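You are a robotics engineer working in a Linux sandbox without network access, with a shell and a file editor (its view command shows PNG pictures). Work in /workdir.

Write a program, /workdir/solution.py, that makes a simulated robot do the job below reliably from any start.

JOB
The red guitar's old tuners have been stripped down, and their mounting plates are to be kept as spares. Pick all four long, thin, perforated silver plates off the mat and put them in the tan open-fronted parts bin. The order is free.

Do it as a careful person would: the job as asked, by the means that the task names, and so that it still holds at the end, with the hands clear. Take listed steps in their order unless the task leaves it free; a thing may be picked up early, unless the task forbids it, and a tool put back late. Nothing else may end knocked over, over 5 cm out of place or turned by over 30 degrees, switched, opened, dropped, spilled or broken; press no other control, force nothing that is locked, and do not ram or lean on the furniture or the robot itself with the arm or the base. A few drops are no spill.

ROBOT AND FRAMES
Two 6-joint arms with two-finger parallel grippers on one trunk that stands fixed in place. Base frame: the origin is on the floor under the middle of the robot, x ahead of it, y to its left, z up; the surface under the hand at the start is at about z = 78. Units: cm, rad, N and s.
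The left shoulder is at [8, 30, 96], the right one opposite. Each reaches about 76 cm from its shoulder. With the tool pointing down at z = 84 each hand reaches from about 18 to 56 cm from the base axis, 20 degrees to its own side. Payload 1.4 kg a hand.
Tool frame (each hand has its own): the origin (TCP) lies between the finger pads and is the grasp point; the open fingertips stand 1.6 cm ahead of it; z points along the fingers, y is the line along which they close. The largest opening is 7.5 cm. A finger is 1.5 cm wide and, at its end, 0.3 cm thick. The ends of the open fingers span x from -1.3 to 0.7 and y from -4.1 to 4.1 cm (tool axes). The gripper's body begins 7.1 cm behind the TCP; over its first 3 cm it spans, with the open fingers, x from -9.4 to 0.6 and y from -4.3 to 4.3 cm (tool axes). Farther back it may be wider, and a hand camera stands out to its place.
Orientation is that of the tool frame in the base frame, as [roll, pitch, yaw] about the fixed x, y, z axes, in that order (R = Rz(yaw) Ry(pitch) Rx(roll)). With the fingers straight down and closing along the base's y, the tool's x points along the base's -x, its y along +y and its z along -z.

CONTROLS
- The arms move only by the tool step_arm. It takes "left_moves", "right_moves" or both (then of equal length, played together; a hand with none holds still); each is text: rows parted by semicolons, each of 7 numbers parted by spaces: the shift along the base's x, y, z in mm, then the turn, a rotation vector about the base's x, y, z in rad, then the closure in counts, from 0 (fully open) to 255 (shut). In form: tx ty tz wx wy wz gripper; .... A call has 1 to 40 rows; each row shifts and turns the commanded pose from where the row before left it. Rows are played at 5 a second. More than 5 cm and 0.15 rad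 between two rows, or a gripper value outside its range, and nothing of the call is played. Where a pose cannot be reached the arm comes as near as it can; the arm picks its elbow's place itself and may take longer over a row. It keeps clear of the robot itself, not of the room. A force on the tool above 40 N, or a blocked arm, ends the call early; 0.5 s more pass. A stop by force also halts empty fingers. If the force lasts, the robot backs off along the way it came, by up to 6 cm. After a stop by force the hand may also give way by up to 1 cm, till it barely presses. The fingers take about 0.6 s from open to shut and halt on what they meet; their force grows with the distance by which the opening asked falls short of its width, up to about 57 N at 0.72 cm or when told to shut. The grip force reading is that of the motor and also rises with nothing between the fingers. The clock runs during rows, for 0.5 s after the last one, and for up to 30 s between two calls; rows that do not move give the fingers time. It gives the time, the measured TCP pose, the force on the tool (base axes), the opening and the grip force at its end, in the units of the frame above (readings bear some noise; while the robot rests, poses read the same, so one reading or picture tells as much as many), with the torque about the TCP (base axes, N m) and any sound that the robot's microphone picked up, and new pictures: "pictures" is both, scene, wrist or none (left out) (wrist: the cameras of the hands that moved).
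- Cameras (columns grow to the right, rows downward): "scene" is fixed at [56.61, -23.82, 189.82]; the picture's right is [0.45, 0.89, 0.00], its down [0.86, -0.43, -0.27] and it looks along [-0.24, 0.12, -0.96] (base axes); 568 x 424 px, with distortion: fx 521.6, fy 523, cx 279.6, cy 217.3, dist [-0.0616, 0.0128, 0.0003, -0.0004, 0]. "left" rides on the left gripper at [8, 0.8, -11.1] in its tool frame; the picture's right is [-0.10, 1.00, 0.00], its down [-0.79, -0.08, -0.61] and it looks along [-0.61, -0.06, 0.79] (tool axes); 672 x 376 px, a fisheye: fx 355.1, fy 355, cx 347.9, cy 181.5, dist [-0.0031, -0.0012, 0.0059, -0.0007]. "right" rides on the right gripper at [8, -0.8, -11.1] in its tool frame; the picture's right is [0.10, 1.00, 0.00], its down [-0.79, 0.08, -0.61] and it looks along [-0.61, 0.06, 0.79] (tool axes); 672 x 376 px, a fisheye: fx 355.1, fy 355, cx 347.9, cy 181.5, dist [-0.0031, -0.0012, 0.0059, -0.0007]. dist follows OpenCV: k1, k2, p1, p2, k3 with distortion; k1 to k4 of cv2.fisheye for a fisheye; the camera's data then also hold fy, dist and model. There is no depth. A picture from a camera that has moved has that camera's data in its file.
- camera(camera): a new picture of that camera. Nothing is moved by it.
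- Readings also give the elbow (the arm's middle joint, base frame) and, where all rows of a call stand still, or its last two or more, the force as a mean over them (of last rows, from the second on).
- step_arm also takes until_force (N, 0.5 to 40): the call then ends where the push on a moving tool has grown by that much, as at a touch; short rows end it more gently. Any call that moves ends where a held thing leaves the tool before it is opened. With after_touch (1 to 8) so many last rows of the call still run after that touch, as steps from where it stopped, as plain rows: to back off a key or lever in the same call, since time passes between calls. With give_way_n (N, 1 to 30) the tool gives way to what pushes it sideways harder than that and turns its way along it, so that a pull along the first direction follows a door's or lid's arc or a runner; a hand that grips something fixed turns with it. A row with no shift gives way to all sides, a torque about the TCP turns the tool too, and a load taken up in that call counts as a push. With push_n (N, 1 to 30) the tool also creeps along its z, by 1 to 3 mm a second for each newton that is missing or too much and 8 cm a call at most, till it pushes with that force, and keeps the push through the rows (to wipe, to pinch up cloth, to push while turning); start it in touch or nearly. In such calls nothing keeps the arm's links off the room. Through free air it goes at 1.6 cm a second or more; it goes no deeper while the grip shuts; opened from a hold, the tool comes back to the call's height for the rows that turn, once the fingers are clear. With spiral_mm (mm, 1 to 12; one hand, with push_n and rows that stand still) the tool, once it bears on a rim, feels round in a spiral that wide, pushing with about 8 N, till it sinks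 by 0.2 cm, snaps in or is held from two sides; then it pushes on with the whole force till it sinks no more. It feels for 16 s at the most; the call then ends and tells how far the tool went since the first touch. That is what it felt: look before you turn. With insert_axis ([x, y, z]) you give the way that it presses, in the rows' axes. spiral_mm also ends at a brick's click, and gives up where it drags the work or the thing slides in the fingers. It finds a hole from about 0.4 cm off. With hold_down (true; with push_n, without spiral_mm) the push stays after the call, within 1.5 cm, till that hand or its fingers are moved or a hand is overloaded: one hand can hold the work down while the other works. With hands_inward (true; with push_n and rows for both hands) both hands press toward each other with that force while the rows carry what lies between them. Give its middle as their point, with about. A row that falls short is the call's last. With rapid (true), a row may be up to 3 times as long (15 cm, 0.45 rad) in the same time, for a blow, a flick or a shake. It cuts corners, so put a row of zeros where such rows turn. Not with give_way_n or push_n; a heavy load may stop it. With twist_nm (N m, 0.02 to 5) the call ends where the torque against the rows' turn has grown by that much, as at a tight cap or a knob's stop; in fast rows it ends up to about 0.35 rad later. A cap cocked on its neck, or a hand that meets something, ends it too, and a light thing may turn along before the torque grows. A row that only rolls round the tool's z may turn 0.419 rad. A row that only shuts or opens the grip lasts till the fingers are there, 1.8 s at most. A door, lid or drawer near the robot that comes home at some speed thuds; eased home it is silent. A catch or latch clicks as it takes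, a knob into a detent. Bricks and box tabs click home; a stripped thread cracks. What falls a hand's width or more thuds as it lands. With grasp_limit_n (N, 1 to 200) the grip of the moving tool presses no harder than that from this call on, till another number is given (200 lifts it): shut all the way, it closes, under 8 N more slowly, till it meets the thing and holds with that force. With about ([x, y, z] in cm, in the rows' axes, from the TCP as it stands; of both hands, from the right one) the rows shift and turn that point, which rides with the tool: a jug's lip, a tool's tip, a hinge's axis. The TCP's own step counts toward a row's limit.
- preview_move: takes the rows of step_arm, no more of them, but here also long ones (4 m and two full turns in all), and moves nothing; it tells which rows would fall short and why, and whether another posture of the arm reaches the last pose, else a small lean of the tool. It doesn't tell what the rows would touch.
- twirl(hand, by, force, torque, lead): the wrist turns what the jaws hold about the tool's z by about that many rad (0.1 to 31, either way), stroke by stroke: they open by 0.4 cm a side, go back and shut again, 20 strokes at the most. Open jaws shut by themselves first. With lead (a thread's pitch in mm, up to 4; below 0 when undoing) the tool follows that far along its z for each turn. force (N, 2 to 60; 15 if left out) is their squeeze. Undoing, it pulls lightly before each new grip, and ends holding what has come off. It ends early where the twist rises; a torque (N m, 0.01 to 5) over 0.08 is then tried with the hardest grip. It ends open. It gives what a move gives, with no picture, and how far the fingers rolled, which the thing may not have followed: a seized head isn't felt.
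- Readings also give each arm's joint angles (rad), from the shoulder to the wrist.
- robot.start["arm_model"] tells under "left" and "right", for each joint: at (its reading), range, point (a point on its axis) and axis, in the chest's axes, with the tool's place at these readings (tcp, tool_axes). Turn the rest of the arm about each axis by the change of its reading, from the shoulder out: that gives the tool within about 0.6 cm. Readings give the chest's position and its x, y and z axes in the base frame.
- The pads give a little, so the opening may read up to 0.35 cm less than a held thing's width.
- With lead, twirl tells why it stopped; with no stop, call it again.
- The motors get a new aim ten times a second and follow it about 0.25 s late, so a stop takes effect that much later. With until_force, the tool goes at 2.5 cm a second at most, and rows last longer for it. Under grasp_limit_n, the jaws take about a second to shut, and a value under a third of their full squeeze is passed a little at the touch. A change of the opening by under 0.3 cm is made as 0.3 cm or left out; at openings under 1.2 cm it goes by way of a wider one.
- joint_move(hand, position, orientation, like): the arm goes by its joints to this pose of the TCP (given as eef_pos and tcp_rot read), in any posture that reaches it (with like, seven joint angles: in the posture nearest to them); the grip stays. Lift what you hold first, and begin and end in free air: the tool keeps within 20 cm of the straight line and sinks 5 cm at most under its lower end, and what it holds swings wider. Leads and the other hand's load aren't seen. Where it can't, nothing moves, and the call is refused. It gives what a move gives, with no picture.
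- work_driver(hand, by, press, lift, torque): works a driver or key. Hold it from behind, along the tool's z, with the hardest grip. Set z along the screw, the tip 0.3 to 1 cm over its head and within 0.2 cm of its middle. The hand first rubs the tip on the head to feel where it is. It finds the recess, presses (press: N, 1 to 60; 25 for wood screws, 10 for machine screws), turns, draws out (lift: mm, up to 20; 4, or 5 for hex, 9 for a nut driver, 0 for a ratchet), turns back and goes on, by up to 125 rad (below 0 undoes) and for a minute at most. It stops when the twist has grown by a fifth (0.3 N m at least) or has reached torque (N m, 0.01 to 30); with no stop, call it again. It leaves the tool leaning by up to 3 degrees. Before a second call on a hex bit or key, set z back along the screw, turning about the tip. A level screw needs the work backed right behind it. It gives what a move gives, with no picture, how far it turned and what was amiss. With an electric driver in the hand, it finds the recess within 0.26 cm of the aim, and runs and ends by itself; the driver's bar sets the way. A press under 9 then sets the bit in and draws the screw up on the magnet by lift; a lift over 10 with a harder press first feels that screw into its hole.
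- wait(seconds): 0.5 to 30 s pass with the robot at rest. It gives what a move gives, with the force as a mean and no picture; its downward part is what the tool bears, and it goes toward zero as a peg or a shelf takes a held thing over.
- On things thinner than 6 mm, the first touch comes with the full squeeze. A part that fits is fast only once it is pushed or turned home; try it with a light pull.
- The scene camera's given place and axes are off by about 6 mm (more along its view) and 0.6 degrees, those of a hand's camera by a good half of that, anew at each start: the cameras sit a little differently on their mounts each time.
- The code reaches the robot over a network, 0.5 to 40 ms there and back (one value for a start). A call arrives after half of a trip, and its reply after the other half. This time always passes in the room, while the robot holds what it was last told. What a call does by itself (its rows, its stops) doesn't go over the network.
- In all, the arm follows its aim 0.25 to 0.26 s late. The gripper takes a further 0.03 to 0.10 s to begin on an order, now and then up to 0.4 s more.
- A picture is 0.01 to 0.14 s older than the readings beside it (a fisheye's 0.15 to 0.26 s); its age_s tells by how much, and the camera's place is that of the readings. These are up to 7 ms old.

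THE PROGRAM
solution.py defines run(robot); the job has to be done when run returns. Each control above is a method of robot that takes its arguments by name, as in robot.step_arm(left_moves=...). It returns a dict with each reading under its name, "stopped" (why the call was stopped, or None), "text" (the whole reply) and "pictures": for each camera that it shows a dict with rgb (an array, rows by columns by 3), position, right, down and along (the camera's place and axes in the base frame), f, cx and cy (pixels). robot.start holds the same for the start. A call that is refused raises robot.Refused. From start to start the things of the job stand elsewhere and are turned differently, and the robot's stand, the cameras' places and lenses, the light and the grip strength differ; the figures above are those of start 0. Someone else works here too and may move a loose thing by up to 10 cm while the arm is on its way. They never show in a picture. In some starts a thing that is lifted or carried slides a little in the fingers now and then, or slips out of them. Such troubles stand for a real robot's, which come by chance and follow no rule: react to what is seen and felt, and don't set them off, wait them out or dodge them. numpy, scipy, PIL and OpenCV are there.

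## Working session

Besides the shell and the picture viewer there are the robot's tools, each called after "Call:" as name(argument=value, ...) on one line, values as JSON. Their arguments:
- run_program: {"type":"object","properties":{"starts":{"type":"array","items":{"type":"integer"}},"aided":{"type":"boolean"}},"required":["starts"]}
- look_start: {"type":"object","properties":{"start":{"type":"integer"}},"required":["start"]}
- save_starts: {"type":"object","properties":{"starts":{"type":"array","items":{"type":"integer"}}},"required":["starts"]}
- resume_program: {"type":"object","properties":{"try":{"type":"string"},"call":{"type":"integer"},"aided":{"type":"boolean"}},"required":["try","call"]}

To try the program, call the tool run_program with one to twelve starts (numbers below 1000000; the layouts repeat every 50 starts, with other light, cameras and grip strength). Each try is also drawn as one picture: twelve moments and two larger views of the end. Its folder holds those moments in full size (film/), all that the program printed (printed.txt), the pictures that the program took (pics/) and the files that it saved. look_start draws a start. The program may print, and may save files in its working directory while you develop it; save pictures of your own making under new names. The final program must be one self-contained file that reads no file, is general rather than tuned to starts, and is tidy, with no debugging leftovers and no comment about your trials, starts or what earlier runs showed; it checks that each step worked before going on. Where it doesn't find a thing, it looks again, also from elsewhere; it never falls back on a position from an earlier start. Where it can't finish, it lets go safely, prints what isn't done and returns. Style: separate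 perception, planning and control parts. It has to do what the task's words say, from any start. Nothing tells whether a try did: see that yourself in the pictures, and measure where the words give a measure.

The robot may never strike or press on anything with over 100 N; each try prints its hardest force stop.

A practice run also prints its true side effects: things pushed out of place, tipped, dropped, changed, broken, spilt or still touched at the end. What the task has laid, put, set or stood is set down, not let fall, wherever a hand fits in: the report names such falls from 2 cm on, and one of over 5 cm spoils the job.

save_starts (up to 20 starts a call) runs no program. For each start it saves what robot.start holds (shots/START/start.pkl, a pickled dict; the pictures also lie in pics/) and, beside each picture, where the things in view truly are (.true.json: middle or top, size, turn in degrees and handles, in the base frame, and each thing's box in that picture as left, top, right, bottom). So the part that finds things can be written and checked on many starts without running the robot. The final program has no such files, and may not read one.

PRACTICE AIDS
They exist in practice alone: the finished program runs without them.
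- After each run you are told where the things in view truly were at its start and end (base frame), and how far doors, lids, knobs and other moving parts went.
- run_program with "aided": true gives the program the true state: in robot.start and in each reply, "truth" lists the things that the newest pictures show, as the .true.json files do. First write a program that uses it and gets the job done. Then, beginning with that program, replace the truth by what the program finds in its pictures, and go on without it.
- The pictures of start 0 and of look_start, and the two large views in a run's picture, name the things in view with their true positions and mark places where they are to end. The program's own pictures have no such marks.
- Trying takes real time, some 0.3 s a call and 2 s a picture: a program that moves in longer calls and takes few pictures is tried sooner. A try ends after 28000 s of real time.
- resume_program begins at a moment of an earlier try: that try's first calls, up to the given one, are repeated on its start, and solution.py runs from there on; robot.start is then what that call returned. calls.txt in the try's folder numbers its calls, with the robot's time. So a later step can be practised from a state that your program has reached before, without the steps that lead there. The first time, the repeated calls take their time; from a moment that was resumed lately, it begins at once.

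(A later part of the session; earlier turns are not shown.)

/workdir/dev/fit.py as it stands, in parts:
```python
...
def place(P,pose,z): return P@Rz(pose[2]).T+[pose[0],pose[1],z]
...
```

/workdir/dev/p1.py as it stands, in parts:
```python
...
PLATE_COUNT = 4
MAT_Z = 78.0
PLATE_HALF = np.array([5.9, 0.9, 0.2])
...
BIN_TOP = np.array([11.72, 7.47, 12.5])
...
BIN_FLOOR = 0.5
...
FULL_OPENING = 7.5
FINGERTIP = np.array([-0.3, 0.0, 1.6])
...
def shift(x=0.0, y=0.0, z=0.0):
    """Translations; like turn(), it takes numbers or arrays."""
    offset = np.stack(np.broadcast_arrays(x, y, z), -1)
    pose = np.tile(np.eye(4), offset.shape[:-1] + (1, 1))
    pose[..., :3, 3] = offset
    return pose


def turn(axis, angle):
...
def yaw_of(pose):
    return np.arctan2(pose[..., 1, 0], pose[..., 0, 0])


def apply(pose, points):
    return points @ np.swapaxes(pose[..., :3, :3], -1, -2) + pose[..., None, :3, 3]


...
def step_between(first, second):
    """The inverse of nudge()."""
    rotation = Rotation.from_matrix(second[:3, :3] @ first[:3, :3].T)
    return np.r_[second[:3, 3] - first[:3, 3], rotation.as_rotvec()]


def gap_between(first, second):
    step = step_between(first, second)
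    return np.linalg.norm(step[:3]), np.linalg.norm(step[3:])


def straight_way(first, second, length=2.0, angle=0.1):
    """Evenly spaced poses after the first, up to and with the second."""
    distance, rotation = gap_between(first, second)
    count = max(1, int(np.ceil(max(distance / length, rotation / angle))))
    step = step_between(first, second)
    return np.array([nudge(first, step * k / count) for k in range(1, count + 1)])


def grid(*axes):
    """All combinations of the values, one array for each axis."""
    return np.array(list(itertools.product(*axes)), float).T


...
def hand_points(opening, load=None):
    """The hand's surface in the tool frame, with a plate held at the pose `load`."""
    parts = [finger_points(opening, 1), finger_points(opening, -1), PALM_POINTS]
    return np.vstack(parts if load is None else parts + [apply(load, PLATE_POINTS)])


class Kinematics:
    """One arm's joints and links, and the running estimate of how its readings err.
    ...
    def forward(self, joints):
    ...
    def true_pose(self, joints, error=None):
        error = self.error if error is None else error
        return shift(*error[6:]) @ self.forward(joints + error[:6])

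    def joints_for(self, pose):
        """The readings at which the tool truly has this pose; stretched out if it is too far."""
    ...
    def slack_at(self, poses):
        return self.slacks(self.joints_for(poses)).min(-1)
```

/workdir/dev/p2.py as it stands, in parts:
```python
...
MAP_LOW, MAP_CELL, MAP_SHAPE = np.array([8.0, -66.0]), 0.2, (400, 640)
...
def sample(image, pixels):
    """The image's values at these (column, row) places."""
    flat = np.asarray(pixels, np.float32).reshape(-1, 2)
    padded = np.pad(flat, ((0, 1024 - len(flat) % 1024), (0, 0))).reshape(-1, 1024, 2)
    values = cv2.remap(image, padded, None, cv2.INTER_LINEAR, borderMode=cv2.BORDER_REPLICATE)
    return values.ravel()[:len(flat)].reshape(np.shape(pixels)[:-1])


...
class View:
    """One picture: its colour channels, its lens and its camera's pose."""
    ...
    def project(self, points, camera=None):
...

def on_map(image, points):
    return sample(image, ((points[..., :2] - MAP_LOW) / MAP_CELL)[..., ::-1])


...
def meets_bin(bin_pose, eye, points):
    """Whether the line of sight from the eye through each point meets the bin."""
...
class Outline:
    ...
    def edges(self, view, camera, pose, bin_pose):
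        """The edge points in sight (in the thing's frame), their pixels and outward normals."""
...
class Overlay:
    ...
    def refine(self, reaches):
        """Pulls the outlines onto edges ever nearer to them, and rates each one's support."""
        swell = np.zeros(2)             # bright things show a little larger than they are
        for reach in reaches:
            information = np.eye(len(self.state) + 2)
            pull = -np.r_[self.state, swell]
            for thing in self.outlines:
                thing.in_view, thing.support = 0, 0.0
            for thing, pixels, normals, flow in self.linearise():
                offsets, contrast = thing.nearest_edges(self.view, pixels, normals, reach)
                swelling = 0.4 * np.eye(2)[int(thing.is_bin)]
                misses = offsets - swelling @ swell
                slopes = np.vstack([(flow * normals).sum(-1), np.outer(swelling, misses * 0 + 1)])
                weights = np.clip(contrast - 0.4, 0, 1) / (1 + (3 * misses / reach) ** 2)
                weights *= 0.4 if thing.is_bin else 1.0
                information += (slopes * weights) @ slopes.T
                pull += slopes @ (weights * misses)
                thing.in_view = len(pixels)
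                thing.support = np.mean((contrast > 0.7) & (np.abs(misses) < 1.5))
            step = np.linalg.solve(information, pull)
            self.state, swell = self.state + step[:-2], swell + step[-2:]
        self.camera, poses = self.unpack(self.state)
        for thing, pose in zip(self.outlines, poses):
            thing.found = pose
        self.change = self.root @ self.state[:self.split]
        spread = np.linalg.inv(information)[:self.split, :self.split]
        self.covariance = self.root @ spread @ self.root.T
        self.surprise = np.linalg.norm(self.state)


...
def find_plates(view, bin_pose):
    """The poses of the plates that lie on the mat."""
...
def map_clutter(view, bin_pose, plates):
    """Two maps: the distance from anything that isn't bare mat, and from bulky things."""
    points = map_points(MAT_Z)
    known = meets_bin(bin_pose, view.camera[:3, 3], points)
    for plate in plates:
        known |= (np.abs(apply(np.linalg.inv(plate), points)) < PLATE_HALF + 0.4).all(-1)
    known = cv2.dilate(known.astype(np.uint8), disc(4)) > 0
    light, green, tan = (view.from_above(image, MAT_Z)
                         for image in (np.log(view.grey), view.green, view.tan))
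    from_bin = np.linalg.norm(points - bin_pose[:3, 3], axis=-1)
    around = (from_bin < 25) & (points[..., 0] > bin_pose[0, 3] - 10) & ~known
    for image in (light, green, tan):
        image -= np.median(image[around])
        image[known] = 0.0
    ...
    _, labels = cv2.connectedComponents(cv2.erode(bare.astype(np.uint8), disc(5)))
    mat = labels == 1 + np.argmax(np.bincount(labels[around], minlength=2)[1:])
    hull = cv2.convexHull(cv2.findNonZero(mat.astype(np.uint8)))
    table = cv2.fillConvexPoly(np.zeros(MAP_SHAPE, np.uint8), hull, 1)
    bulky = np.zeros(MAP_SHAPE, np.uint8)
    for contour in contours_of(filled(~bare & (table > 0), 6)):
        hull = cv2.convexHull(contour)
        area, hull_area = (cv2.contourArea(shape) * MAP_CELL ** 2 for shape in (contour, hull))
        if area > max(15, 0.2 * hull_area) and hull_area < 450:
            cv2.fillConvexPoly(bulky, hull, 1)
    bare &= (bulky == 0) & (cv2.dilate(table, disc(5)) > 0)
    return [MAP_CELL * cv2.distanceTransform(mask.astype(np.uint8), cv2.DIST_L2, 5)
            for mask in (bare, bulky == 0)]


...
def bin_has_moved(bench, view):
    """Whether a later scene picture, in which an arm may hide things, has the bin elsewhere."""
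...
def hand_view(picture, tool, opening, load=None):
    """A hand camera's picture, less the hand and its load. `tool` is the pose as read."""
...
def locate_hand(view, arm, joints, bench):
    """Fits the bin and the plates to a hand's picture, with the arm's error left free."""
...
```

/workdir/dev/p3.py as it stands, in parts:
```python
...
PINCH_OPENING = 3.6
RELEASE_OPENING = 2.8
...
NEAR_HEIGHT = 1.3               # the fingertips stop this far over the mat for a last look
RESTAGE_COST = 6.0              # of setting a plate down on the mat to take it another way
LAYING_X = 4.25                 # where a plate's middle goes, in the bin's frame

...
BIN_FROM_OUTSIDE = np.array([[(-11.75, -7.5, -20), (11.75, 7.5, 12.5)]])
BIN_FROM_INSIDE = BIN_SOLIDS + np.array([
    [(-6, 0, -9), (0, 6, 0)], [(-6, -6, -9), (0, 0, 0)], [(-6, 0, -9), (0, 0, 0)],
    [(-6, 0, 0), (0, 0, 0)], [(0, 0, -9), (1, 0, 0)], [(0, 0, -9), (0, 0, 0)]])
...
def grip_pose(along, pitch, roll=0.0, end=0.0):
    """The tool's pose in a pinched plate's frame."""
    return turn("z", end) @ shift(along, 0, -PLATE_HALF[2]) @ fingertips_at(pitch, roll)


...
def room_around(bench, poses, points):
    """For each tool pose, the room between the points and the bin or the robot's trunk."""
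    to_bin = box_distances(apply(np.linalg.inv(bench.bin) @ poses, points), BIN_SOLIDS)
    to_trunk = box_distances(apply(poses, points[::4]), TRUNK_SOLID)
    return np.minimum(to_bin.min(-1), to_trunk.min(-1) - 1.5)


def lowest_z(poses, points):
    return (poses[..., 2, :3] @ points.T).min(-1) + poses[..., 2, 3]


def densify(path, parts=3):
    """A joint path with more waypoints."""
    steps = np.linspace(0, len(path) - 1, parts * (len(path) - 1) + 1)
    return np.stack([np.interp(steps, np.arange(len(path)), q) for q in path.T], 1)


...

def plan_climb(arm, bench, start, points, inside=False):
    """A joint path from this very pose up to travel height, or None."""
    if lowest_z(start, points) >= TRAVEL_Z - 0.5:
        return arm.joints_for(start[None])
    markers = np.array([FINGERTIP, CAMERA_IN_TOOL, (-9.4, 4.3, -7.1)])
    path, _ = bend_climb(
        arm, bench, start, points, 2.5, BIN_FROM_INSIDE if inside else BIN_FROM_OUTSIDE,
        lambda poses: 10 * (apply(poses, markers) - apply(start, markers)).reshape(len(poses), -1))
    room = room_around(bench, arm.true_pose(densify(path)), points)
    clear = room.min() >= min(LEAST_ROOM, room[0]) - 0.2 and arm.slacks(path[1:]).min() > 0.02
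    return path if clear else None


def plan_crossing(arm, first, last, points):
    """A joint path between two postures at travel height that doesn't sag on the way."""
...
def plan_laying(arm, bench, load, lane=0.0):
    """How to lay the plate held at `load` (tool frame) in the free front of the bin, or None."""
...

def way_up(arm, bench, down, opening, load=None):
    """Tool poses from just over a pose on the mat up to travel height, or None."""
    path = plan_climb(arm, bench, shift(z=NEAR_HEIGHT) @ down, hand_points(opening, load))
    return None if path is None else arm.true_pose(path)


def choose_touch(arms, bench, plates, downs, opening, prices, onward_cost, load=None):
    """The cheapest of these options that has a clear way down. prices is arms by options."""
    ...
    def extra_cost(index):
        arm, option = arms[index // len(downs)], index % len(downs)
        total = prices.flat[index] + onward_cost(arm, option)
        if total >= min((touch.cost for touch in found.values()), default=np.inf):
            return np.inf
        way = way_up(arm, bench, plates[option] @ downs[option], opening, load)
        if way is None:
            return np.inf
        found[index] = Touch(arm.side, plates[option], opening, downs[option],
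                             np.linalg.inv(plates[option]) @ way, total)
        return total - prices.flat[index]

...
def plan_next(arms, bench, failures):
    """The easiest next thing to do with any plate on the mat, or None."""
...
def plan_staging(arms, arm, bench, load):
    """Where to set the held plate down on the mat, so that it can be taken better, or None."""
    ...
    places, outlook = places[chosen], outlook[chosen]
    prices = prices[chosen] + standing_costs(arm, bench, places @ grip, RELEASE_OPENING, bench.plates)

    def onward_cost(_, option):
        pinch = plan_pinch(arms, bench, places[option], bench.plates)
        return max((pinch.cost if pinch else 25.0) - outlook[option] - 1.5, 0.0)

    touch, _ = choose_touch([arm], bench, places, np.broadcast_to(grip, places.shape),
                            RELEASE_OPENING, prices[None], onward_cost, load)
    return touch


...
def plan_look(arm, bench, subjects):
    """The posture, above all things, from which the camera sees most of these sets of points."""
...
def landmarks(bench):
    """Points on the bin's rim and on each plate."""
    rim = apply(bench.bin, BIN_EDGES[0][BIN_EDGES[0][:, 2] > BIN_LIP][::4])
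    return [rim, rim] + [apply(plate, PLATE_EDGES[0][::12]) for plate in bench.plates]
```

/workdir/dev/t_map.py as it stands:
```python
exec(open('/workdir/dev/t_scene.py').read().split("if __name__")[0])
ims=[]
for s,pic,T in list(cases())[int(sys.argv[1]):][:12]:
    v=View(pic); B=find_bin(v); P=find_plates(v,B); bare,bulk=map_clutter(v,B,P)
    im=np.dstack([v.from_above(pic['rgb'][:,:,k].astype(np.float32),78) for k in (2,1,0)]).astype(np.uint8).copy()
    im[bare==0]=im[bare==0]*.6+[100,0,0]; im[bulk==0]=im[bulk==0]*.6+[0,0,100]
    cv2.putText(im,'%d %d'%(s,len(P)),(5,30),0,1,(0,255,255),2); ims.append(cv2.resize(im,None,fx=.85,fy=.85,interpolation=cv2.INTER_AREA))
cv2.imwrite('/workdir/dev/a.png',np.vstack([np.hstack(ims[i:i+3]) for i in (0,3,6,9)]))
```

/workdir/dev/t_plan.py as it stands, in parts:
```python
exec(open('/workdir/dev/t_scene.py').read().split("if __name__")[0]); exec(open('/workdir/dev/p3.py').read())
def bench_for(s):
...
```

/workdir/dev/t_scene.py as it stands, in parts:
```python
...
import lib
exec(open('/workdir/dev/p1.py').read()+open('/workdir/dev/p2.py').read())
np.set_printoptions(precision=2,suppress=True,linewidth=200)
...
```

```bash
cd /workdir; python3 - <<'EOF'
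s=open('dev/p3.py').read()
s=s.replace('''def way_up(arm, bench, down, opening, load=None):
    """Tool poses from just over a pose on the mat up to travel height, or None."""
    path = plan_climb(arm, bench, shift(z=NEAR_HEIGHT) @ down, hand_points(opening, load))
    return None if path is None else arm.true_pose(path)


def choose_touch(arms, bench, plates, downs, opening, prices, onward_cost, load=None):''','''def way_up(arm, bench, down, points):
    """Tool poses from just over a pose on the mat up to travel height, or None."""
    path = plan_climb(arm, bench, shift(z=NEAR_HEIGHT) @ down, points)
    return None if path is None else arm.true_pose(path)


def choose_touch(arms, bench, plates, downs, opening, prices, onward_cost):''')
s=s.replace('''        way = way_up(arm, bench, plates[option] @ downs[option], opening, load)
''','''        load = np.linalg.inv(downs[option]) if opening else None
        way = way_up(arm, bench, plates[option] @ downs[option], hand_points(opening, load))
''').replace("prices[None], onward_cost, load)","prices[None], onward_cost)")
s=s.replace("def plan_climb(arm, bench, start, points, inside=False):","def plan_climb(arm, bench, start, points):").replace("2.5, BIN_FROM_INSIDE if inside else BIN_FROM_OUTSIDE,","2.5, BIN_FROM_OUTSIDE,")
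s+='''

def search_areas(bench):
    """Patches of the mat around the bin; those that the scene camera sees worst come first."""
    areas, misses = [], []
    for distance in (5.0, 17.0):
        for angle in np.arange(8) * np.pi / 4:
            rim = (BIN_TOP[:2] + distance) * (np.cos(angle), np.sin(angle))
            middle = apply(bench.bin, np.array([[*rim, 0.2]]))
            points = middle + grid((-4, -2, 0, 2, 4), (-4, -2, 0, 2, 4), [0]).T
            points = points[(np.abs(apply(np.linalg.inv(bench.bin), points)) > BIN_TOP).any(1)]
            unseen = (meets_bin(bench.bin, bench.view.camera[:3, 3], points)
                      | (sample(bench.view.open, bench.view.project(points)) < 0.9))
            if 18 < middle[0, 0] < 75:
                areas.append(points)
                misses.append(unseen.mean() - 0.01 * distance)
    return [areas[k] for k in np.argsort(misses)[::-1]]
'''
open('dev/p3.py','w').write(s)
EOF
cat > dev/p4.py <<'EOF'


# =============================================================================
# Control
# =============================================================================

JOINT_FRICTION = np.array([0.003, 0.011, 0.009, 0.006, 0.006, 0.005])   # how far each joint trails
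JOINT_SAG = np.array([0.0, 0.002, -0.007, 0.002, 0.0, 0.0])
PARKED = np.array([-1.4, 0.1, 1.7, 0.85, np.pi / 2, 0.0])       # swung outward, clear of the bench
ASIDE = np.array([-0.3, 0.25, 1.6, 0.95, np.pi / 2, 0.0])       # out of view, but over the mat
FAST, CAREFUL, SLOW = (3.0, 0.12), (1.2, 0.06), (0.5, 0.03)     # cm and rad a row
HELD_WIDTHS = (1.4, 2.1)
MOST_ROUNDS = 24


class Setback(Exception):
    """A step didn't work, so the hand withdraws and the bench is looked at anew."""


class Hand:
    """Moves one arm and its fingers, and keeps track of where they truly are."""

    def __init__(self, robot, side):
        self.robot, self.side = robot, side
        self.arm = Kinematics(robot.start, side)
        self.read(robot.start)
        self.command = self.joints
        self.asked_opening = self.opening
        self.load = None                # the held plate's pose in the tool frame
        self.last_look = self.joints

    def read(self, reply):
        self.joints = np.delete(reply[f"{self.side}_joint angles"], 2)
        self.opening = reply[f"{self.side}_gripper_width"]

    @property
    def pose(self):
        return self.arm.true_pose(self.joints)

    @property
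    def points(self):
        return hand_points(self.opening, self.load)

    @property
    def height(self):
        """How far the lowest point of the hand or its load is over the mat."""
        return lowest_z(self.pose, self.points) - MAT_Z

    def holds_plate(self):
        return HELD_WIDTHS[0] < self.opening < HELD_WIDTHS[1]

    def play(self, commands, **options):
        """Plays one row for each of these joint commands."""
        closure = round(255 * (1 - min(self.asked_opening / FULL_OPENING, 1)))
        for start in range(0, len(commands), 40):
            part = commands[start:start + 40]
            poses = self.arm.forward(np.vstack([self.command, part]))
            rows = [" ".join(f"{value:.5f}" for value in step_between(*pair) * (10, 10, 10, 1, 1, 1))
                    + f" {closure}" for pair in zip(poses, poses[1:])]
            reply = self.robot.step_arm(**{f"{self.side}_moves": "; ".join(rows)}, **options)
            self.read(reply)
            lost = np.abs(part[-1] - self.joints).max() > 0.12
            self.command = self.joints if reply["stopped"] or lost else part[-1]
            if self.load is not None and not self.holds_plate():
                self.load = None
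                raise Setback("the plate has left the fingers")
            if reply["stopped"] or lost:
                raise Setback(reply["stopped"] or "the arm fell short of its aim")
        return reply

    def follow(self, path, pace):
        """Goes through these joint readings, aiming ahead by as much as friction holds back."""
        path = densify(np.vstack([self.joints, path]), 8)
        poses = self.arm.forward(path)
        rows = [max(np.divide(gap_between(*pair), pace)) for pair in zip(poses, poses[1:])]
        progress = np.cumsum([0] + rows) + 1e-6 * np.arange(len(path))
        stops = np.linspace(0, progress[-1], int(progress[-1]) + 2)
        path = np.stack([np.interp(stops, progress, q) for q in path.T], 1)
        lead = np.clip(self.command - self.joints - JOINT_SAG, -1.6 * JOINT_FRICTION,
                       1.6 * JOINT_FRICTION)
        commands = []
        for joints, move in zip(path[1:], np.diff(path, axis=0)):
            lead = np.clip(lead + 3 * move, np.minimum(lead, -JOINT_FRICTION),
                           np.maximum(lead, JOINT_FRICTION))
            commands.append(joints + JOINT_SAG + lead)
        return self.play(np.clip(commands, self.arm.low - 0.1, self.arm.high - 0.005))

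    def go(self, poses, pace):
        self.follow(self.arm.joints_for(np.reshape(poses, (-1, 4, 4))), pace)

    def cross_to(self, joints):
        if np.abs(joints - self.joints).max() > 0.03:
            self.follow(plan_crossing(self.arm, self.joints, joints, self.points), FAST)

    def settle(self, pose):
        """Brings the tool to this pose as nearly as friction lets it."""
        for _ in range(4):
            distance, angle = gap_between(self.pose @ shift(*FINGERTIP), pose @ shift(*FINGERTIP))
            if distance < 0.22 and angle < 0.025:
                return
            self.go(pose, SLOW)

    def press_down(self, expected_drop):
        """Lowers the tool until it bears lightly on something, about this far below."""
        start = self.pose
        self.go([shift(z=-share * expected_drop) @ start for share in (0.5, 1.0)], SLOW)
        for _ in range(7):
            before = self.pose
            step = self.arm.joints_for(shift(z=-0.4) @ before) - self.joints
            self.play([self.command + step])
            if before[2, 3] - self.pose[2, 3] < 0.17 and start[2, 3] - before[2, 3] > expected_drop - 0.7:
                return
        if start[2, 3] - self.pose[2, 3] > expected_drop + 1.5:
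            raise Setback("nothing was felt under the hand")

    def set_opening(self, opening):
        self.asked_opening = opening
        self.play([self.command] * 3)

    def look(self, bench, pictures="wrist"):
        """Corrects the arm's error from a new picture. Gives the fit, and all the pictures."""
        taken = self.play([self.command] * 2, pictures=pictures)["pictures"]
        view = hand_view(taken[self.side], self.arm.forward(self.joints), self.opening, self.load)
        travel = np.clip(np.abs(self.joints - self.last_look).max(), 0.15, 1.0)
        self.arm.covariance = self.arm.covariance + travel * np.diag(self.arm.ERROR_DRIFT ** 2)
        self.last_look = self.joints
        overlay = locate_hand(view, self.arm, self.joints, bench)
        if overlay.convincing():
            self.arm.error = self.arm.error + overlay.change
            self.arm.covariance = overlay.covariance
            view.camera = overlay.camera
        return overlay, taken


class Job:
    def __init__(self, robot):
        self.robot = robot
        self.hands = {side: Hand(robot, side) for side in ("left", "right")}
        self.arms = [hand.arm for hand in self.hands.values()]
        self.bench = None
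        self.laid = 0
        self.failures = []          # (side, tool pose) of touches that came to nothing
        self.way_out = None         # the tool poses by which the working hand came down

    # ---- The job as a whole -------------------------------------------------

    def run(self):
        for hand in self.hands.values():
            hand.asked_opening = PINCH_OPENING
            self.attempt(hand, hand.go, shift(z=7.0) @ hand.pose, FAST)
        for hand in self.hands.values():
            if self.survey():
                self.attempt(hand, self.calibrate, hand)
        for _ in range(MOST_ROUNDS):
            if not self.survey():
                return "the bin can't be found"
            if not self.bench.plates and self.laid >= PLATE_COUNT:
                return None
            touch = plan_next(self.arms, self.bench, self.failures)
            if touch is None and self.laid + len(self.bench.plates) < PLATE_COUNT:
                self.search()
                touch = plan_next(self.arms, self.bench, self.failures)
            if touch is None:
                return "no hand gets at what is left" if self.bench.plates else "no more are found"
            step = self.fetch if touch.slide is None else self.rake
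            if not self.attempt(self.hands[touch.side], step, self.hands[touch.side], touch):
                self.failures.append((touch.side, touch.plate @ touch.down))
        return "too many attempts have failed"

    def attempt(self, hand, step, *arguments):
        """Runs a step, then parks the hand, whatever came of it. Tells whether the step worked."""
        try:
            step(*arguments)
            return True
        except (Setback, self.robot.Refused) as setback:
            print(f"{hand.side} hand: {setback}")
            return False
        finally:
            self.withdraw(hand)

    def withdraw(self, hand):
        """Lets go of any plate on the mat or in the bin, climbs out and parks."""
        for _ in range(4):
            try:
                if hand.load is not None:
                    self.set_down_anyhow(hand)
                self.climb_out(hand)
                hand.cross_to(PARKED)
                return
            except (Setback, self.robot.Refused) as setback:
                print(f"{hand.side} hand, withdrawing: {setback}")

    def survey(self):
        for _ in range(3):
            bench = survey(View(self.robot.camera(camera="scene")["pictures"]["scene"]), self.bench)
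            if bench:
                self.bench = bench
                return True
        return False

    # ---- Looking ------------------------------------------------------------

    def calibrate(self, hand):
        """Finds out how this arm's readings err, from a good view of the bin and the plates."""
        subjects = landmarks(self.bench)
        for choice in (subjects, subjects[:1] + subjects[2::2], subjects[:1] + subjects[3::2]):
            hand.cross_to(plan_look(hand.arm, self.bench, choice))
            if hand.look(self.bench)[0].convincing():
                return
        raise Setback("its camera doesn't show the bench as expected")

    def search(self):
        """Looks around the bin with the hands' cameras until one finds a plate."""
        known = len(self.bench.plates)
        for area in search_areas(self.bench):
            hand = self.hands["left" if area[:, 1].mean() > 0 else "right"]
            self.attempt(hand, self.inspect, hand, area)
            if len(self.bench.plates) > known:
                return

    def inspect(self, hand, area):
        hand.cross_to(plan_look(hand.arm, self.bench, [area] * 4 + landmarks(self.bench)[:1]))
        for plate in find_plates(hand.look(self.bench)[0].view, self.bench.bin):
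            if all(gap_between(plate, other)[0] > 2.0 for other in self.bench.plates):
                self.bench.plates.append(plate)

    def check_bin(self, hand):
        """Takes the look that comes before each descent, and tells if the bin is still in place."""
        overlay, pictures = hand.look(self.bench, "both")
        return overlay, not bin_has_moved(self.bench, View(pictures["scene"]))

    def track_plate(self, overlay, index):
        """Updates the plate that the hand is going for from the hand's last look."""
        outline = overlay.outlines[1 + index]
        if outline.in_view >= 25 and outline.support < 0.45:
            raise Setback("the plate isn't where it was")
        if overlay.convincing():
            self.bench.plates[index] = outline.found
        elif overlay.in_view() >= 40:
            raise Setback("the bench doesn't look as it did")

    # ---- Steps --------------------------------------------------------------

    def go_down(self, hand, touch):
        """Brings the fingertips onto the mat at the plate, following it by the hand's camera."""
        plates = self.bench.plates
        index = next(k for k, plate in enumerate(plates) if np.allclose(plate, touch.plate))
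        hand.asked_opening = touch.opening
        hand.cross_to(hand.arm.joints_for(touch.plate @ touch.way[-1]))
        overlay, in_place = self.check_bin(hand)
        if not in_place:
            raise Setback("the bin has been moved")
        self.track_plate(overlay, index)
        heights = touch.way[:, 2, 3] - touch.way[0, 2, 3]
        hover = max(1, np.argmin(np.abs(heights - 4.5)))
        for stretch in (touch.way[hover:], touch.way[:hover]):
            self.way_out = plates[index] @ touch.way
            hand.go(plates[index] @ stretch[::-1], CAREFUL)
            self.track_plate(hand.look(self.bench)[0], index)
        self.way_out = plates[index] @ touch.way
        hand.settle(self.way_out[0])
        hand.press_down(hand.height)
        return plates.pop(index)

    def climb_out(self, hand):
        """Goes back up to travel height by the way that the hand came down."""
        if self.way_out is not None:
            above = self.way_out[self.way_out[:, 2, 3] > hand.pose[2, 3] + 0.3]
            if len(above):
                hand.go(above, CAREFUL)
            self.way_out = None

    def rake(self, hand, touch):
        plate = self.go_down(hand, touch)
        pressing = hand.arm.true_pose(hand.command - JOINT_SAG)[2, 3] - hand.pose[2, 3]
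        start = shift(z=min(pressing + 0.4, -0.4)) @ hand.pose
        hand.go(straight_way(start, shift(*plate[:3, :3] @ touch.slide) @ start, 1.0), SLOW)
        back = shift(*plate[:3, :3] @ touch.slide * -0.05) @ hand.pose
        way = way_up(hand.arm, self.bench, back, hand.points)
        self.way_out = self.way_out if way is None else way

    def fetch(self, hand, touch):
        """Pinches a plate, and lays it in the bin or, if this grip won't do, nearer to hand."""
        plate = self.go_down(hand, touch)
        hand.set_opening(0.0)
        if not hand.holds_plate():
            hand.set_opening(PINCH_OPENING)
            raise Setback("the fingers closed without the plate")
        tool = np.linalg.inv(plate) @ hand.pose
        end = 0.0 if tool[1, 1] > 0 else np.pi
        along = apply(turn("z", end) @ tool, FINGERTIP[None])[0, 0]
        hand.load = np.linalg.inv(grip_pose(along, np.arctan2(-tool[2, 0], -tool[2, 2])))
        self.climb_out(hand)
        for _ in range(3):
            laying = plan_laying(hand.arm, self.bench, hand.load, LANES[self.laid % len(LANES)])
            if laying is None or laying.cost > RESTAGE_COST + 1.0:
                staging = plan_staging(self.arms, hand.arm, self.bench, hand.load)
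                if staging and (laying is None or staging.cost < laying.cost + 2.0):
                    return self.stage(hand, staging)
            if laying is None:
                break
            hand.cross_to(hand.arm.joints_for(self.bench.bin @ laying.way[-1]))
            if self.check_bin(hand)[1]:
                return self.lay(hand, laying)
            hand.cross_to(ASIDE)
            if not self.survey():
                break
        raise Setback("there is no way into the bin with this grip")

    def lay(self, hand, laying):
        self.way_out = way = self.bench.bin @ laying.way
        floor = MAT_Z + BIN_FLOOR
        heights = lowest_z(way, hand.points) - floor
        near = shift(z=2.0) @ way[0]
        hand.go([*way[heights > 2.6][::-1], near], CAREFUL)
        self.laid += 1              # from here on, the plate ends in the bin even if it slips
        self.put_down(hand, hand.height - BIN_FLOOR - 0.4 * (self.laid > 2))

    def stage(self, hand, touch):
        self.way_out, way = None, touch.plate @ touch.way
        hand.cross_to(hand.arm.joints_for(way[-1]))
        if not self.check_bin(hand)[1]:
            raise Setback("the bin has been moved")
        self.way_out = way
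        hand.go(way[::-1], CAREFUL)
        self.put_down(hand, hand.height)

    def put_down(self, hand, drop):
        hand.press_down(drop)
        hand.load = None
        hand.set_opening(RELEASE_OPENING)
        hand.go(shift(z=1.2) @ hand.pose, SLOW)

    def set_down_anyhow(self, hand):
        """Sets a held plate on the mat after a setback."""
        if hand.height > 2.5:
            self.climb_out(hand)
            hand.cross_to(ASIDE)
            self.survey()
            staging = plan_staging(self.arms, hand.arm, self.bench, hand.load)
            if staging:
                return self.stage(hand, staging)
            self.way_out = hand.pose[None]
        self.put_down(hand, hand.height)


def run(robot):
    job = Job(robot)
    trouble = job.run()
    if trouble:
        print(f"Not done: {job.laid} of {PLATE_COUNT} plates were laid in the bin, and {trouble}.")
    else:
        print("All four plates were laid in the bin, and none is left on the mat.")
EOF
python3 - <<'EOF'
s=open('/workdir/dev/p2.py').read()
s=s.replace('''        self.surprise = np.linalg.norm(self.state)
''','''
    def in_view(self):
        return sum(thing.in_view for thing in self.outlines)

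    def convincing(self):
        """Whether enough of the outlines lies on edges, without an unlikely change."""
        supported = sum(thing.in_view * thing.support for thing in self.outlines)
        return supported >= max(15, 0.55 * self.in_view()) and np.linalg.norm(self.state) < 7.0
''')
open('/workdir/dev/p2.py','w').write(s)
s=open('/workdir/dev/p3.py').read()
s=s.replace("LAYING_X = 4.25  ","LANES = (-1.3, 1.3)             # plates are laid to either side of the bin's middle in turn\nLAYING_X = 4.25  ")
open('/workdir/dev/p3.py','w').write(s)
EOF
cat > dev/hooks.py <<'EOF'


# ---- dev hooks --------------------------------------------------------------
import pickle as _pickle, time as _time
np.set_printoptions(precision=2, suppress=True, linewidth=220)
_log = open("log.txt", "w"); _looks = []; _state = {"t": 0, "truth": None, "calls": 0}
def _say(*a): print("%5.1f #%d" % (_state["t"], _state["calls"]), *a, file=_log, flush=True)
_print = print
def _wrap(cls, name, after=None, before=None):
    inner = getattr(cls, name)
    def outer(self, *a, **k):
        if before: before(self, *a, **k)
        r = inner(self, *a, **k)
        if after: after(self, r, *a, **k)
        return r
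    setattr(cls, name, outer)
def _read(self, r, reply):
    _state["t"] = reply["t"]; _state["reply"] = reply
    if reply.get("stopped"): _say("STOP", reply["text"][:300].replace("\n", " / "), reply["stopped"])
    elif "short" in reply["text"] or "reach" in reply["text"]: _say("TEXT", [l for l in reply["text"].split("\n") if "short" in l or "reach" in l])
_wrap(Hand, "read", _read)
def _look(self, r, bench, *a):
    ov, taken = r
    d = step_between(self.arm.true_pose(self.joints, self.arm.error - ov.change * ov.convincing()), self.arm.true_pose(self.joints, self.arm.error + ov.change * (not ov.convincing())))
    _say("look%d" % len(_looks), self.side[0], "h%.1f" % self.height, "OK" if ov.convincing() else "BAD", "d", d[:3], "%.1f" % np.degrees(np.linalg.norm(d[3:])), "surp %.1f" % np.linalg.norm(ov.state),
         *["%s%d:%.2f" % ("B" if t.is_bin else "", t.in_view, t.support) for t in ov.outlines if t.in_view])
    im = ov.view.lens["rgb"][:, :, ::-1].copy()
    for t in ov.outlines:
        for u in t.edges(ov.view, ov.camera, t.found, ov.bin_pose)[1]: cv2.circle(im, tuple(int(round(x)) for x in u), 1, (0, 0, 255), -1)
    cv2.imwrite("look%02d.jpg" % len(_looks), im)
    _looks.append(dict(side=self.side, pictures=taken, joints=self.joints, opening=self.opening, load=self.load, error=self.arm.error.copy(), cov=self.arm.covariance.copy(), change=ov.change, ok=ov.convincing(),
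                       bin=bench.bin, plates=[t.pose for t in ov.outlines[1:]], truth=_state["reply"].get("truth")))
_wrap(Hand, "look", _look)
def _tip(h): return apply(h.pose, FINGERTIP[None])[0]
_wrap(Hand, "settle", lambda s, r, pose: _say("settled", _tip(s) - apply(pose, FINGERTIP[None])[0], "%.1f" % np.degrees(gap_between(s.pose, pose)[1])))
_wrap(Hand, "press_down", lambda s, r, d: _say("pressed h%.2f" % s.height, "over %.2f" % (s.pose[2, 3] - s.arm.true_pose(s.command - JOINT_SAG)[2, 3]), "slid", (_tip(s) - _state["tip"])[:2], "F", _state["reply"][s.side + "_ft_force"]),
      lambda s, d: _state.update(tip=_tip(s)))
_wrap(Hand, "set_opening", lambda s, r, o: _say("opening", o, s.opening))
def _survey(self, r):
    _say("survey", r and self.bench.bin[:2, 3], r and "%.0f" % np.degrees(yaw_of(self.bench.bin)), r and [(*p[:2, 3].round(1).tolist(), round(np.degrees(yaw_of(p)))) for p in self.bench.plates], "laid", self.laid)
_wrap(Job, "survey", _survey)
def _touch(self, hand, t):
    d = t.down; tip = apply(d, FINGERTIP[None])[0]
    _say("TOUCH", t.side, "rake %s" % t.slide[:2] if t.slide is not None else "", "plate", t.plate[:2, 3], "cost %.1f" % t.cost, "at", tip[:2] * np.sign(d[1, 1]), "pitch %.0f roll %.0f" % (np.degrees(np.arctan2(-d[2, 0], -d[2, 2])), np.degrees(d[2, 1])),
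         "room %.1f slack %.2f" % (room_around(self.bench, t.plate @ t.way, hand_points(t.opening)).min(), hand.arm.slack_at(t.plate @ d)))
_wrap(Job, "go_down", None, _touch); _wrap(Job, "stage", None, lambda s, h, t: (_say("STAGE"), _touch(s, h, t)))
_wrap(Job, "lay", None, lambda s, h, l: _say("LAY cost %.1f room %.1f" % (l.cost, room_around(s.bench, s.bench.bin @ l.way, hand_points(RELEASE_OPENING)).min()), "at", (l.way[0] @ h.load)[:3, 3]))
def print(*a, **k):
    if "file" not in k: _say("PRINT", *a)
    _print(*a, **k)
_run = run
def run(robot):
    t0 = _time.process_time()
    class Counted:
        start, Refused = robot.start, robot.Refused
        def __getattr__(self, name):
            def call(**k):
                _state["calls"] += 1
                return getattr(robot, name)(**k)
            return call
    try: _run(Counted())
    finally:
        _pickle.dump(_looks, open("looks.pkl", "wb")); _say("cpu %.0f" % (_time.process_time() - t0))
EOF
cat > dev/build.sh <<'EOF'
#!/bin/sh
# dev/build.sh [dev|final] [extra files]
cd /workdir; m=$1; shift
cat dev/p1.py dev/p2.py dev/p3.py dev/p4.py > solution.py
[ "$m" = final ] || cat dev/hooks.py "$@" >> solution.py
python3 -c "import ast;ast.parse(open('/workdir/solution.py').read())"
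EOF
chmod +x dev/build.sh; dev/build.sh dev
```

```text
(no output)
```

Call:
run_program(starts=[14], aided=true)

```text
start 14: the program ran to its end; ended at 237 s after 114 calls; force stops 0; side effects: none; picture: runs/007_start14/film.png
truly, at the start (base frame, cm): tuner plate middle [41.5, -20.3, 78.2], turned -130.0 degrees; parts bin middle [43.0, -3.0, 84.2], turned -90.0 degrees; tuner plate middle [28.8, -19.9, 78.2], turned -149.0 degrees; tuner plate middle [41.7, 28.3, 78.2], turned -44.0 degrees; tuner plate middle [38.6, 11.9, 78.2], turned 116.0 degrees; steel parts dish middle [61.0, 27.0, 80.1], turned -90.0 degrees; stock tuner middle [46.8, -7.1, 79.5], turned 154.0 degrees; stock tuner middle [51.0, -7.0, 79.5], turned 172.0 degrees; stock tuner key middle [46.1, -4.8, 79.6], turned to 0.0 degrees (shut 0.0, open 360.0); stock tuner key middle [49.7, -5.1, 79.6], turned to 0.0 degrees (shut 0.0, open 360.0); red guitar low E-string tuning key middle [64.3, -46.4, 85.0], turned to 0.0 degrees (shut 0.0, open 360.0); red guitar A-string tuning key middle [66.5, -43.3, 84.5], turned to 0.0 degrees (shut 0.0, open 360.0); stock tuner middle [46.7, -1.6, 79.5], turned 145.0 degrees; stock tuner middle [50.9, -1.6, 79.5], turned 163.0 degrees; stock tuner key middle [46.5, 0.7, 79.6], turned to 0.0 degrees (shut 0.0, open 360.0); loose string post middle [68.9, -22.4, 78.3], turned -151.0 degrees
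truly, at the end (base frame, cm): tuner plate middle [39.0, -4.5, 78.6], turned 180.0 degrees; parts bin middle [43.0, -3.0, 84.2], turned -90.0 degrees; tuner plate middle [39.0, -4.3, 79.0], turned 180.0 degrees; tuner plate middle [39.3, -1.2, 78.6], turned -12.0 degrees; tuner plate middle [39.2, -1.4, 79.0], turned 171.0 degrees; red cutaway guitar middle [49.2, -74.4, 83.3], turned -128.0 degrees
truly, parts that move: stock tuner key turns from 0 (shut) to 360 (open) degrees: 0 at the start, 0 to 0 on the way, 0 at the end; stock tuner key turns from 0 (shut) to 360 (open) degrees: 0 at the start, 0 to 0 on the way, 0 at the end; red guitar low E-string tuning key turns from 0 (shut) to 360 (open) degrees: 0 at the start, 0 to 0 on the way, 0 at the end; red guitar A-string tuning key turns from 0 (shut) to 360 (open) degrees: 0 at the start, 0 to 0 on the way, 0 at the end; stock tuner key turns from 0 (shut) to 360 (open) degrees: 0 at the start, 0 to 0 on the way, 0 at the end; low E tuner turns from -1 (shut) to 1 (open) degrees: -0 at the start, -0 to -0 on the way, -0 at the end; low E string post turns from 0 (shut) to 360 (open) degrees: -0 at the start, -0 to -0 on the way, -0 at the end; A string post turns from 0 (shut) to 360 (open) degrees: -0 at the start, -0 to -0 on the way, -0 at the end
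left hand: the plate has left the fingers
All four plates were laid in the bin, and none is left on the mat.
```

```bash
cd /workdir; cut -c1-150 runs/007_start14/log.txt
```

```text
 10.2 #5 survey [42.66 -3.44] -179 [(38.1, 11.5, 116), (41.1, 28.1, 136), (41.3, -21.0, 50), (28.5, -20.7, 31)] laid 0
 20.7 #7 look0 l h17.4 OK d [-1.52 -2.3   0.1 ] 5.3 surp 2.7 B29:0.93 87:1.00 98:0.43 92:1.00 98:1.00
 27.7 #9 survey [42.66 -3.44] -179 [(38.1, 11.5, 116), (41.1, 28.1, 136), (41.3, -21.0, 50), (28.5, -20.7, 31)] laid 0
 37.5 #11 look1 r h17.1 OK d [-0.15 -0.42 -0.35] 5.0 surp 2.3 B39:1.00 69:1.00 98:0.36 88:1.00 55:0.98
 43.8 #13 survey [42.66 -3.43] -179 [(38.1, 11.5, 116), (41.1, 28.1, 136), (41.3, -21.0, 50), (28.5, -20.7, 31)] laid 0
 43.8 #13 TOUCH left  plate [41.06 28.05] cost 0.6 at [-0. -0.] pitch 16 roll 0 room 15.2 slack 0.42
 52.8 #15 look2 l h14.9 OK d [0.07 0.91 0.12] 2.1 surp 3.4 B59:0.98 98:1.00 51:1.00 52:0.25
 56.2 #17 look3 l h5.4 OK d [-0.07 -0.05 -0.06] 0.5 surp 1.3 B43:0.70 98:1.00 85:0.92
 58.5 #19 look4 l h1.1 OK d [-0.   -0.03 -0.03] 0.3 surp 1.2 B24:0.88 73:0.96 98:0.87
 58.5 #19 settled [ 0.1   0.02 -0.06] 0.3
 60.4 #21 pressed h-0.25 over 0.81 slid [-0.01  0.01] F [-0.5, 0.8, 4.0]
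 61.8 #22 opening 0.0 1.73
 68.6 #25 look5 l h14.6 OK d [-0.08  0.67  0.03] 1.5 surp 2.1 B36:1.00 4:1.00 53:1.00
 68.6 #25 LAY cost 0.7 room 2.0 at [ 4.26 -0.85  0.79]
 73.5 #28 pressed h0.47 over 1.07 slid [-0.03 -0.11] F [-0.4, 0.2, 2.5]
 74.8 #29 opening 2.8 2.81
 85.4 #33 survey [42.64 -3.46] -179 [(38.1, 11.5, 116), (41.3, -21.0, 50), (28.5, -20.7, 31)] laid 1
 85.4 #33 TOUCH right  plate [ 41.32 -20.97] cost 0.7 at [-1.8  0. ] pitch 8 roll 0 room 2.5 slack 0.46
 93.6 #35 look6 r h14.7 OK d [0.09 0.07 0.12] 1.0 surp 1.8 B58:0.93 76:1.00 27:1.00
 96.8 #37 look7 r h5.6 OK d [ 0.03  0.06 -0.11] 0.4 surp 1.0 B37:0.84 98:0.99 57:1.00
 99.1 #39 look8 r h1.1 OK d [ 0.03  0.06 -0.03] 0.1 surp 0.7 B18:0.72 98:0.95 72:0.99
 99.1 #39 settled [-0.01  0.02 -0.11] 0.2
101.7 #42 pressed h-0.27 over 1.13 slid [ 0.1  -0.02] F [-0.2, 0.0, 6.0]
103.1 #43 opening 0.0 1.73
109.3 #46 look9 r h14.5 OK d [ 0.01 -0.27  0.1 ] 0.9 surp 1.5 B36:1.00 40:0.95
109.3 #46 LAY cost 0.6 room 2.0 at [4.26 0.93 0.79]
114.1 #49 pressed h0.42 over 0.93 slid [0.   0.08] F [-1.0, -1.2, 3.7]
115.5 #50 opening 2.8 2.81
125.6 #54 survey [42.65 -3.45] -179 [(38.1, 11.5, 116), (28.5, -20.7, 31)] laid 2
125.6 #54 TOUCH left  plate [38.08 11.51] cost 1.2 at [-1.8  0. ] pitch 25 roll 0 room 2.6 slack 0.38
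133.9 #56 look10 l h14.5 OK d [ 0.2  -0.15  0.3 ] 1.0 surp 2.2 B70:0.97 51:1.00 54:0.26
137.0 #58 look11 l h5.2 OK d [-0.01 -0.15 -0.22] 0.3 surp 1.6 B20:0.90 98:0.99
139.3 #60 look12 l h0.9 OK d [-0.03 -0.14 -0.1 ] 0.3 surp 1.4 B10:1.00 98:1.00
140.8 #62 settled [0.02 0.09 0.02] 0.2
142.7 #64 pressed h-0.14 over 0.80 slid [ 0.1  -0.09] F [0.1, 0.3, 4.6]
144.0 #65 opening 0.0 1.73
146.5 #66 STOP t: 146.5 / left_eef_pos: [37.69, 16.02, 88.04] / left_tcp_rot: [-3.135, 0.326, 2.003] / left_ft_force: [-0.2, -0.3, 0.0] / left_ft_torq
146.5 #66 PRINT left hand: the plate has left the fingers
153.0 #69 survey [42.65 -3.45] -179 [(37.2, 14.2, 116), (28.5, -20.7, 31)] laid 2
153.0 #69 TOUCH left  plate [37.16 14.2 ] cost 1.1 at [-3.6  0. ] pitch -0 roll 0 room 3.4 slack 0.49
161.1 #71 look13 l h14.8 OK d [ 0.03  0.08 -0.03] 0.2 surp 0.6 B10:1.00 98:1.00
164.3 #73 look14 l h5.6 OK d [ 0.   -0.01 -0.05] 0.2 surp 0.5 B4:1.00 98:1.00
166.6 #75 look15 l h1.4 OK d [-0.02 -0.04  0.  ] 0.0 surp 0.6 94:0.86
166.6 #75 settled [-0.08 -0.19  0.07] 0.2
169.2 #78 pressed h-0.52 over 0.90 slid [ 0.15 -0.07] F [1.8, -2.5, 4.3]
170.5 #79 opening 0.0 1.73
177.4 #82 look16 l h14.7 OK d [ 0.05  0.52 -0.05] 1.3 surp 1.9 B39:1.00 16:1.00
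177.4 #82 LAY cost 0.7 room 2.0 at [ 4.26 -0.93  0.79]
183.0 #86 pressed h0.70 over 1.29 slid [ 0.04 -0.06] F [0.4, -0.4, 3.9]
184.3 #87 opening 2.8 2.81
195.0 #91 survey [42.65 -3.45] -179 [(28.5, -20.7, 31)] laid 3
195.0 #91 TOUCH right  plate [ 28.53 -20.66] cost 7.0 at [-1.8  0. ] pitch -0 roll 0 room 2.1 slack 0.30
203.5 #93 look17 r h14.3 OK d [ 0.2  -0.04 -0.06] 0.5 surp 1.0 B29:0.97 98:1.00
206.8 #95 look18 r h5.2 OK d [-0.01  0.05 -0.08] 0.3 surp 0.9 B9:0.89 98:1.00
209.1 #97 look19 r h0.9 OK d [ 0.1  -0.01 -0.09] 0.3 surp 1.1 B5:1.00 98:0.97
211.5 #100 settled [-0.02 -0.03 -0.13] 0.2
213.4 #102 pressed h-0.44 over 0.42 slid [-0.14 -0.11] F [-0.3, 0.2, 5.1]
214.7 #103 opening 0.0 1.73
220.7 #106 look20 r h14.5 OK d [-0.06 -0.1   0.13] 0.3 surp 0.7 B40:0.95
220.7 #106 LAY cost 0.7 room 2.0 at [4.26 0.84 0.79]
225.3 #109 pressed h0.70 over 0.84 slid [0.07 0.05] F [0.3, -1.0, 3.4]
226.6 #110 opening 2.8 2.81
236.9 #114 survey [42.65 -3.46] -179 [] laid 4
236.9 #114 PRINT All four plates were laid in the bin, and none is left on the mat.
236.9 #114 cpu 25
```

View /workdir/runs/007_start14/film.png

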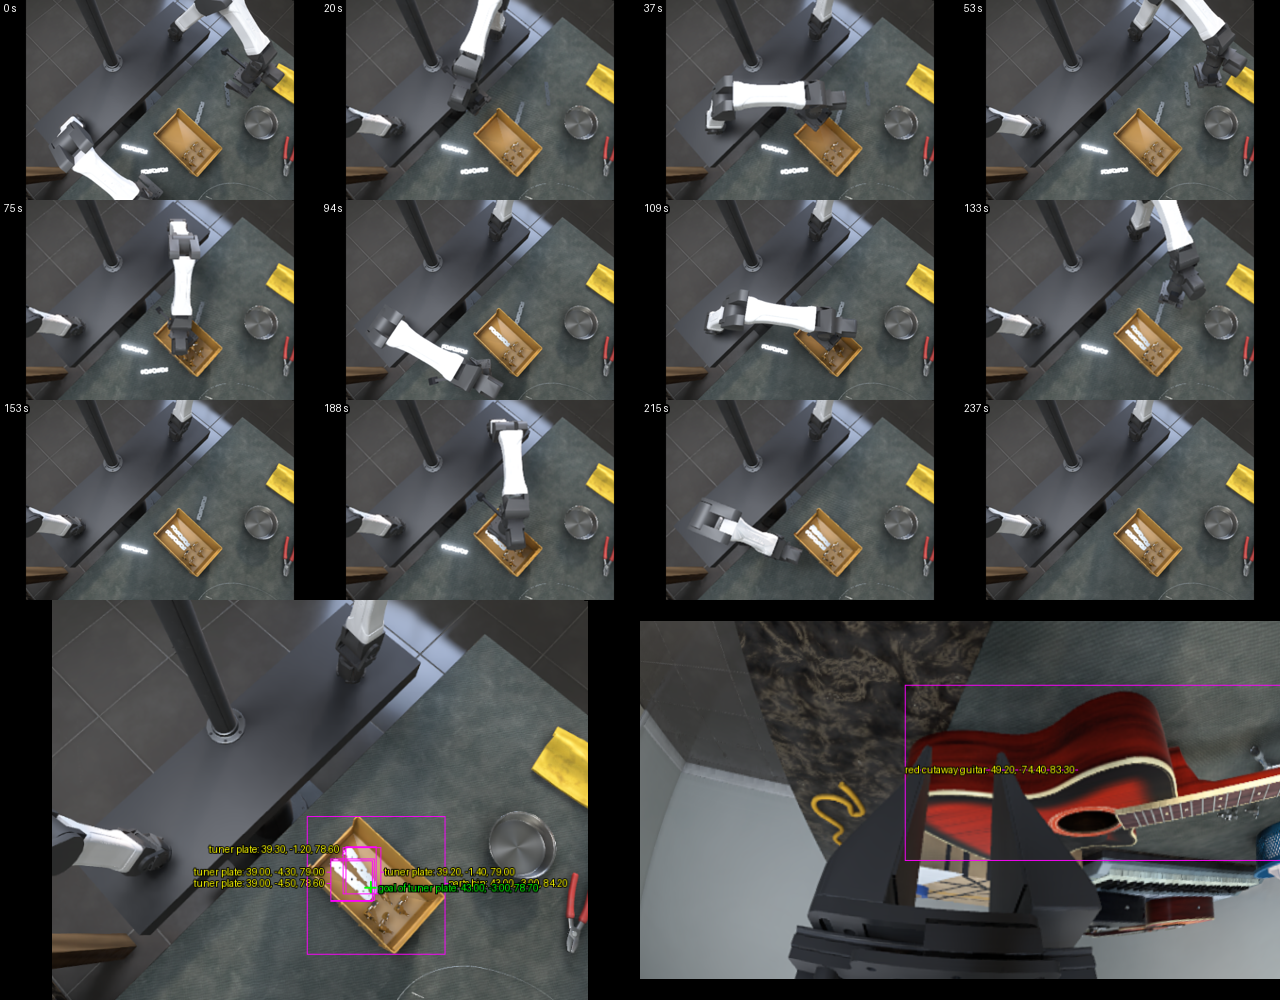

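```bash
cd /workdir; python3 - <<'EOF'
s=open('dev/p2.py').read()
s=s.replace("""        known |= (np.abs(apply(np.linalg.inv(plate), points)) < PLATE_HALF + 0.4).all(-1)""","""        known |= (np.abs(apply(np.linalg.inv(plate), points)) < PLATE_HALF + 1.0).all(-1)""")
s=s.replace("""        if area > max(15, 0.2 * hull_area) and hull_area < 450:
""","""        is_glare = any(cv2.pointPolygonTest(hull, cell_of(plate[:3, 3]), False) > 0 for plate in plates)
        if area > max(15, 0.2 * hull_area) and hull_area < 450 and not is_glare:
""")
s=s.replace('''def on_map(image, points):
    return sample(image, ((points[..., :2] - MAP_LOW) / MAP_CELL)[..., ::-1])
''','''def cell_of(points):
    """The column and row of a map at which each point lies."""
    return ((points[..., :2] - MAP_LOW) / MAP_CELL)[..., ::-1]


def on_map(image, points):
    return sample(image, cell_of(points))
''')
open('dev/p2.py','w').write(s)
EOF
dev/build.sh dev; python3 dev/t_map.py 0
cat > dev/brief.sh <<'EOF'
#!/bin/sh
# short view of a run's logs
for d in /workdir/runs/$1*; do echo "== $d"; grep -E "TOUCH|STAGE|PRINT|BAD|TEXT|LAY|cpu" $d/log.txt | cut -c1-${2:-140}; done
EOF
chmod +x dev/brief.sh
```

```text
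(no output)
```

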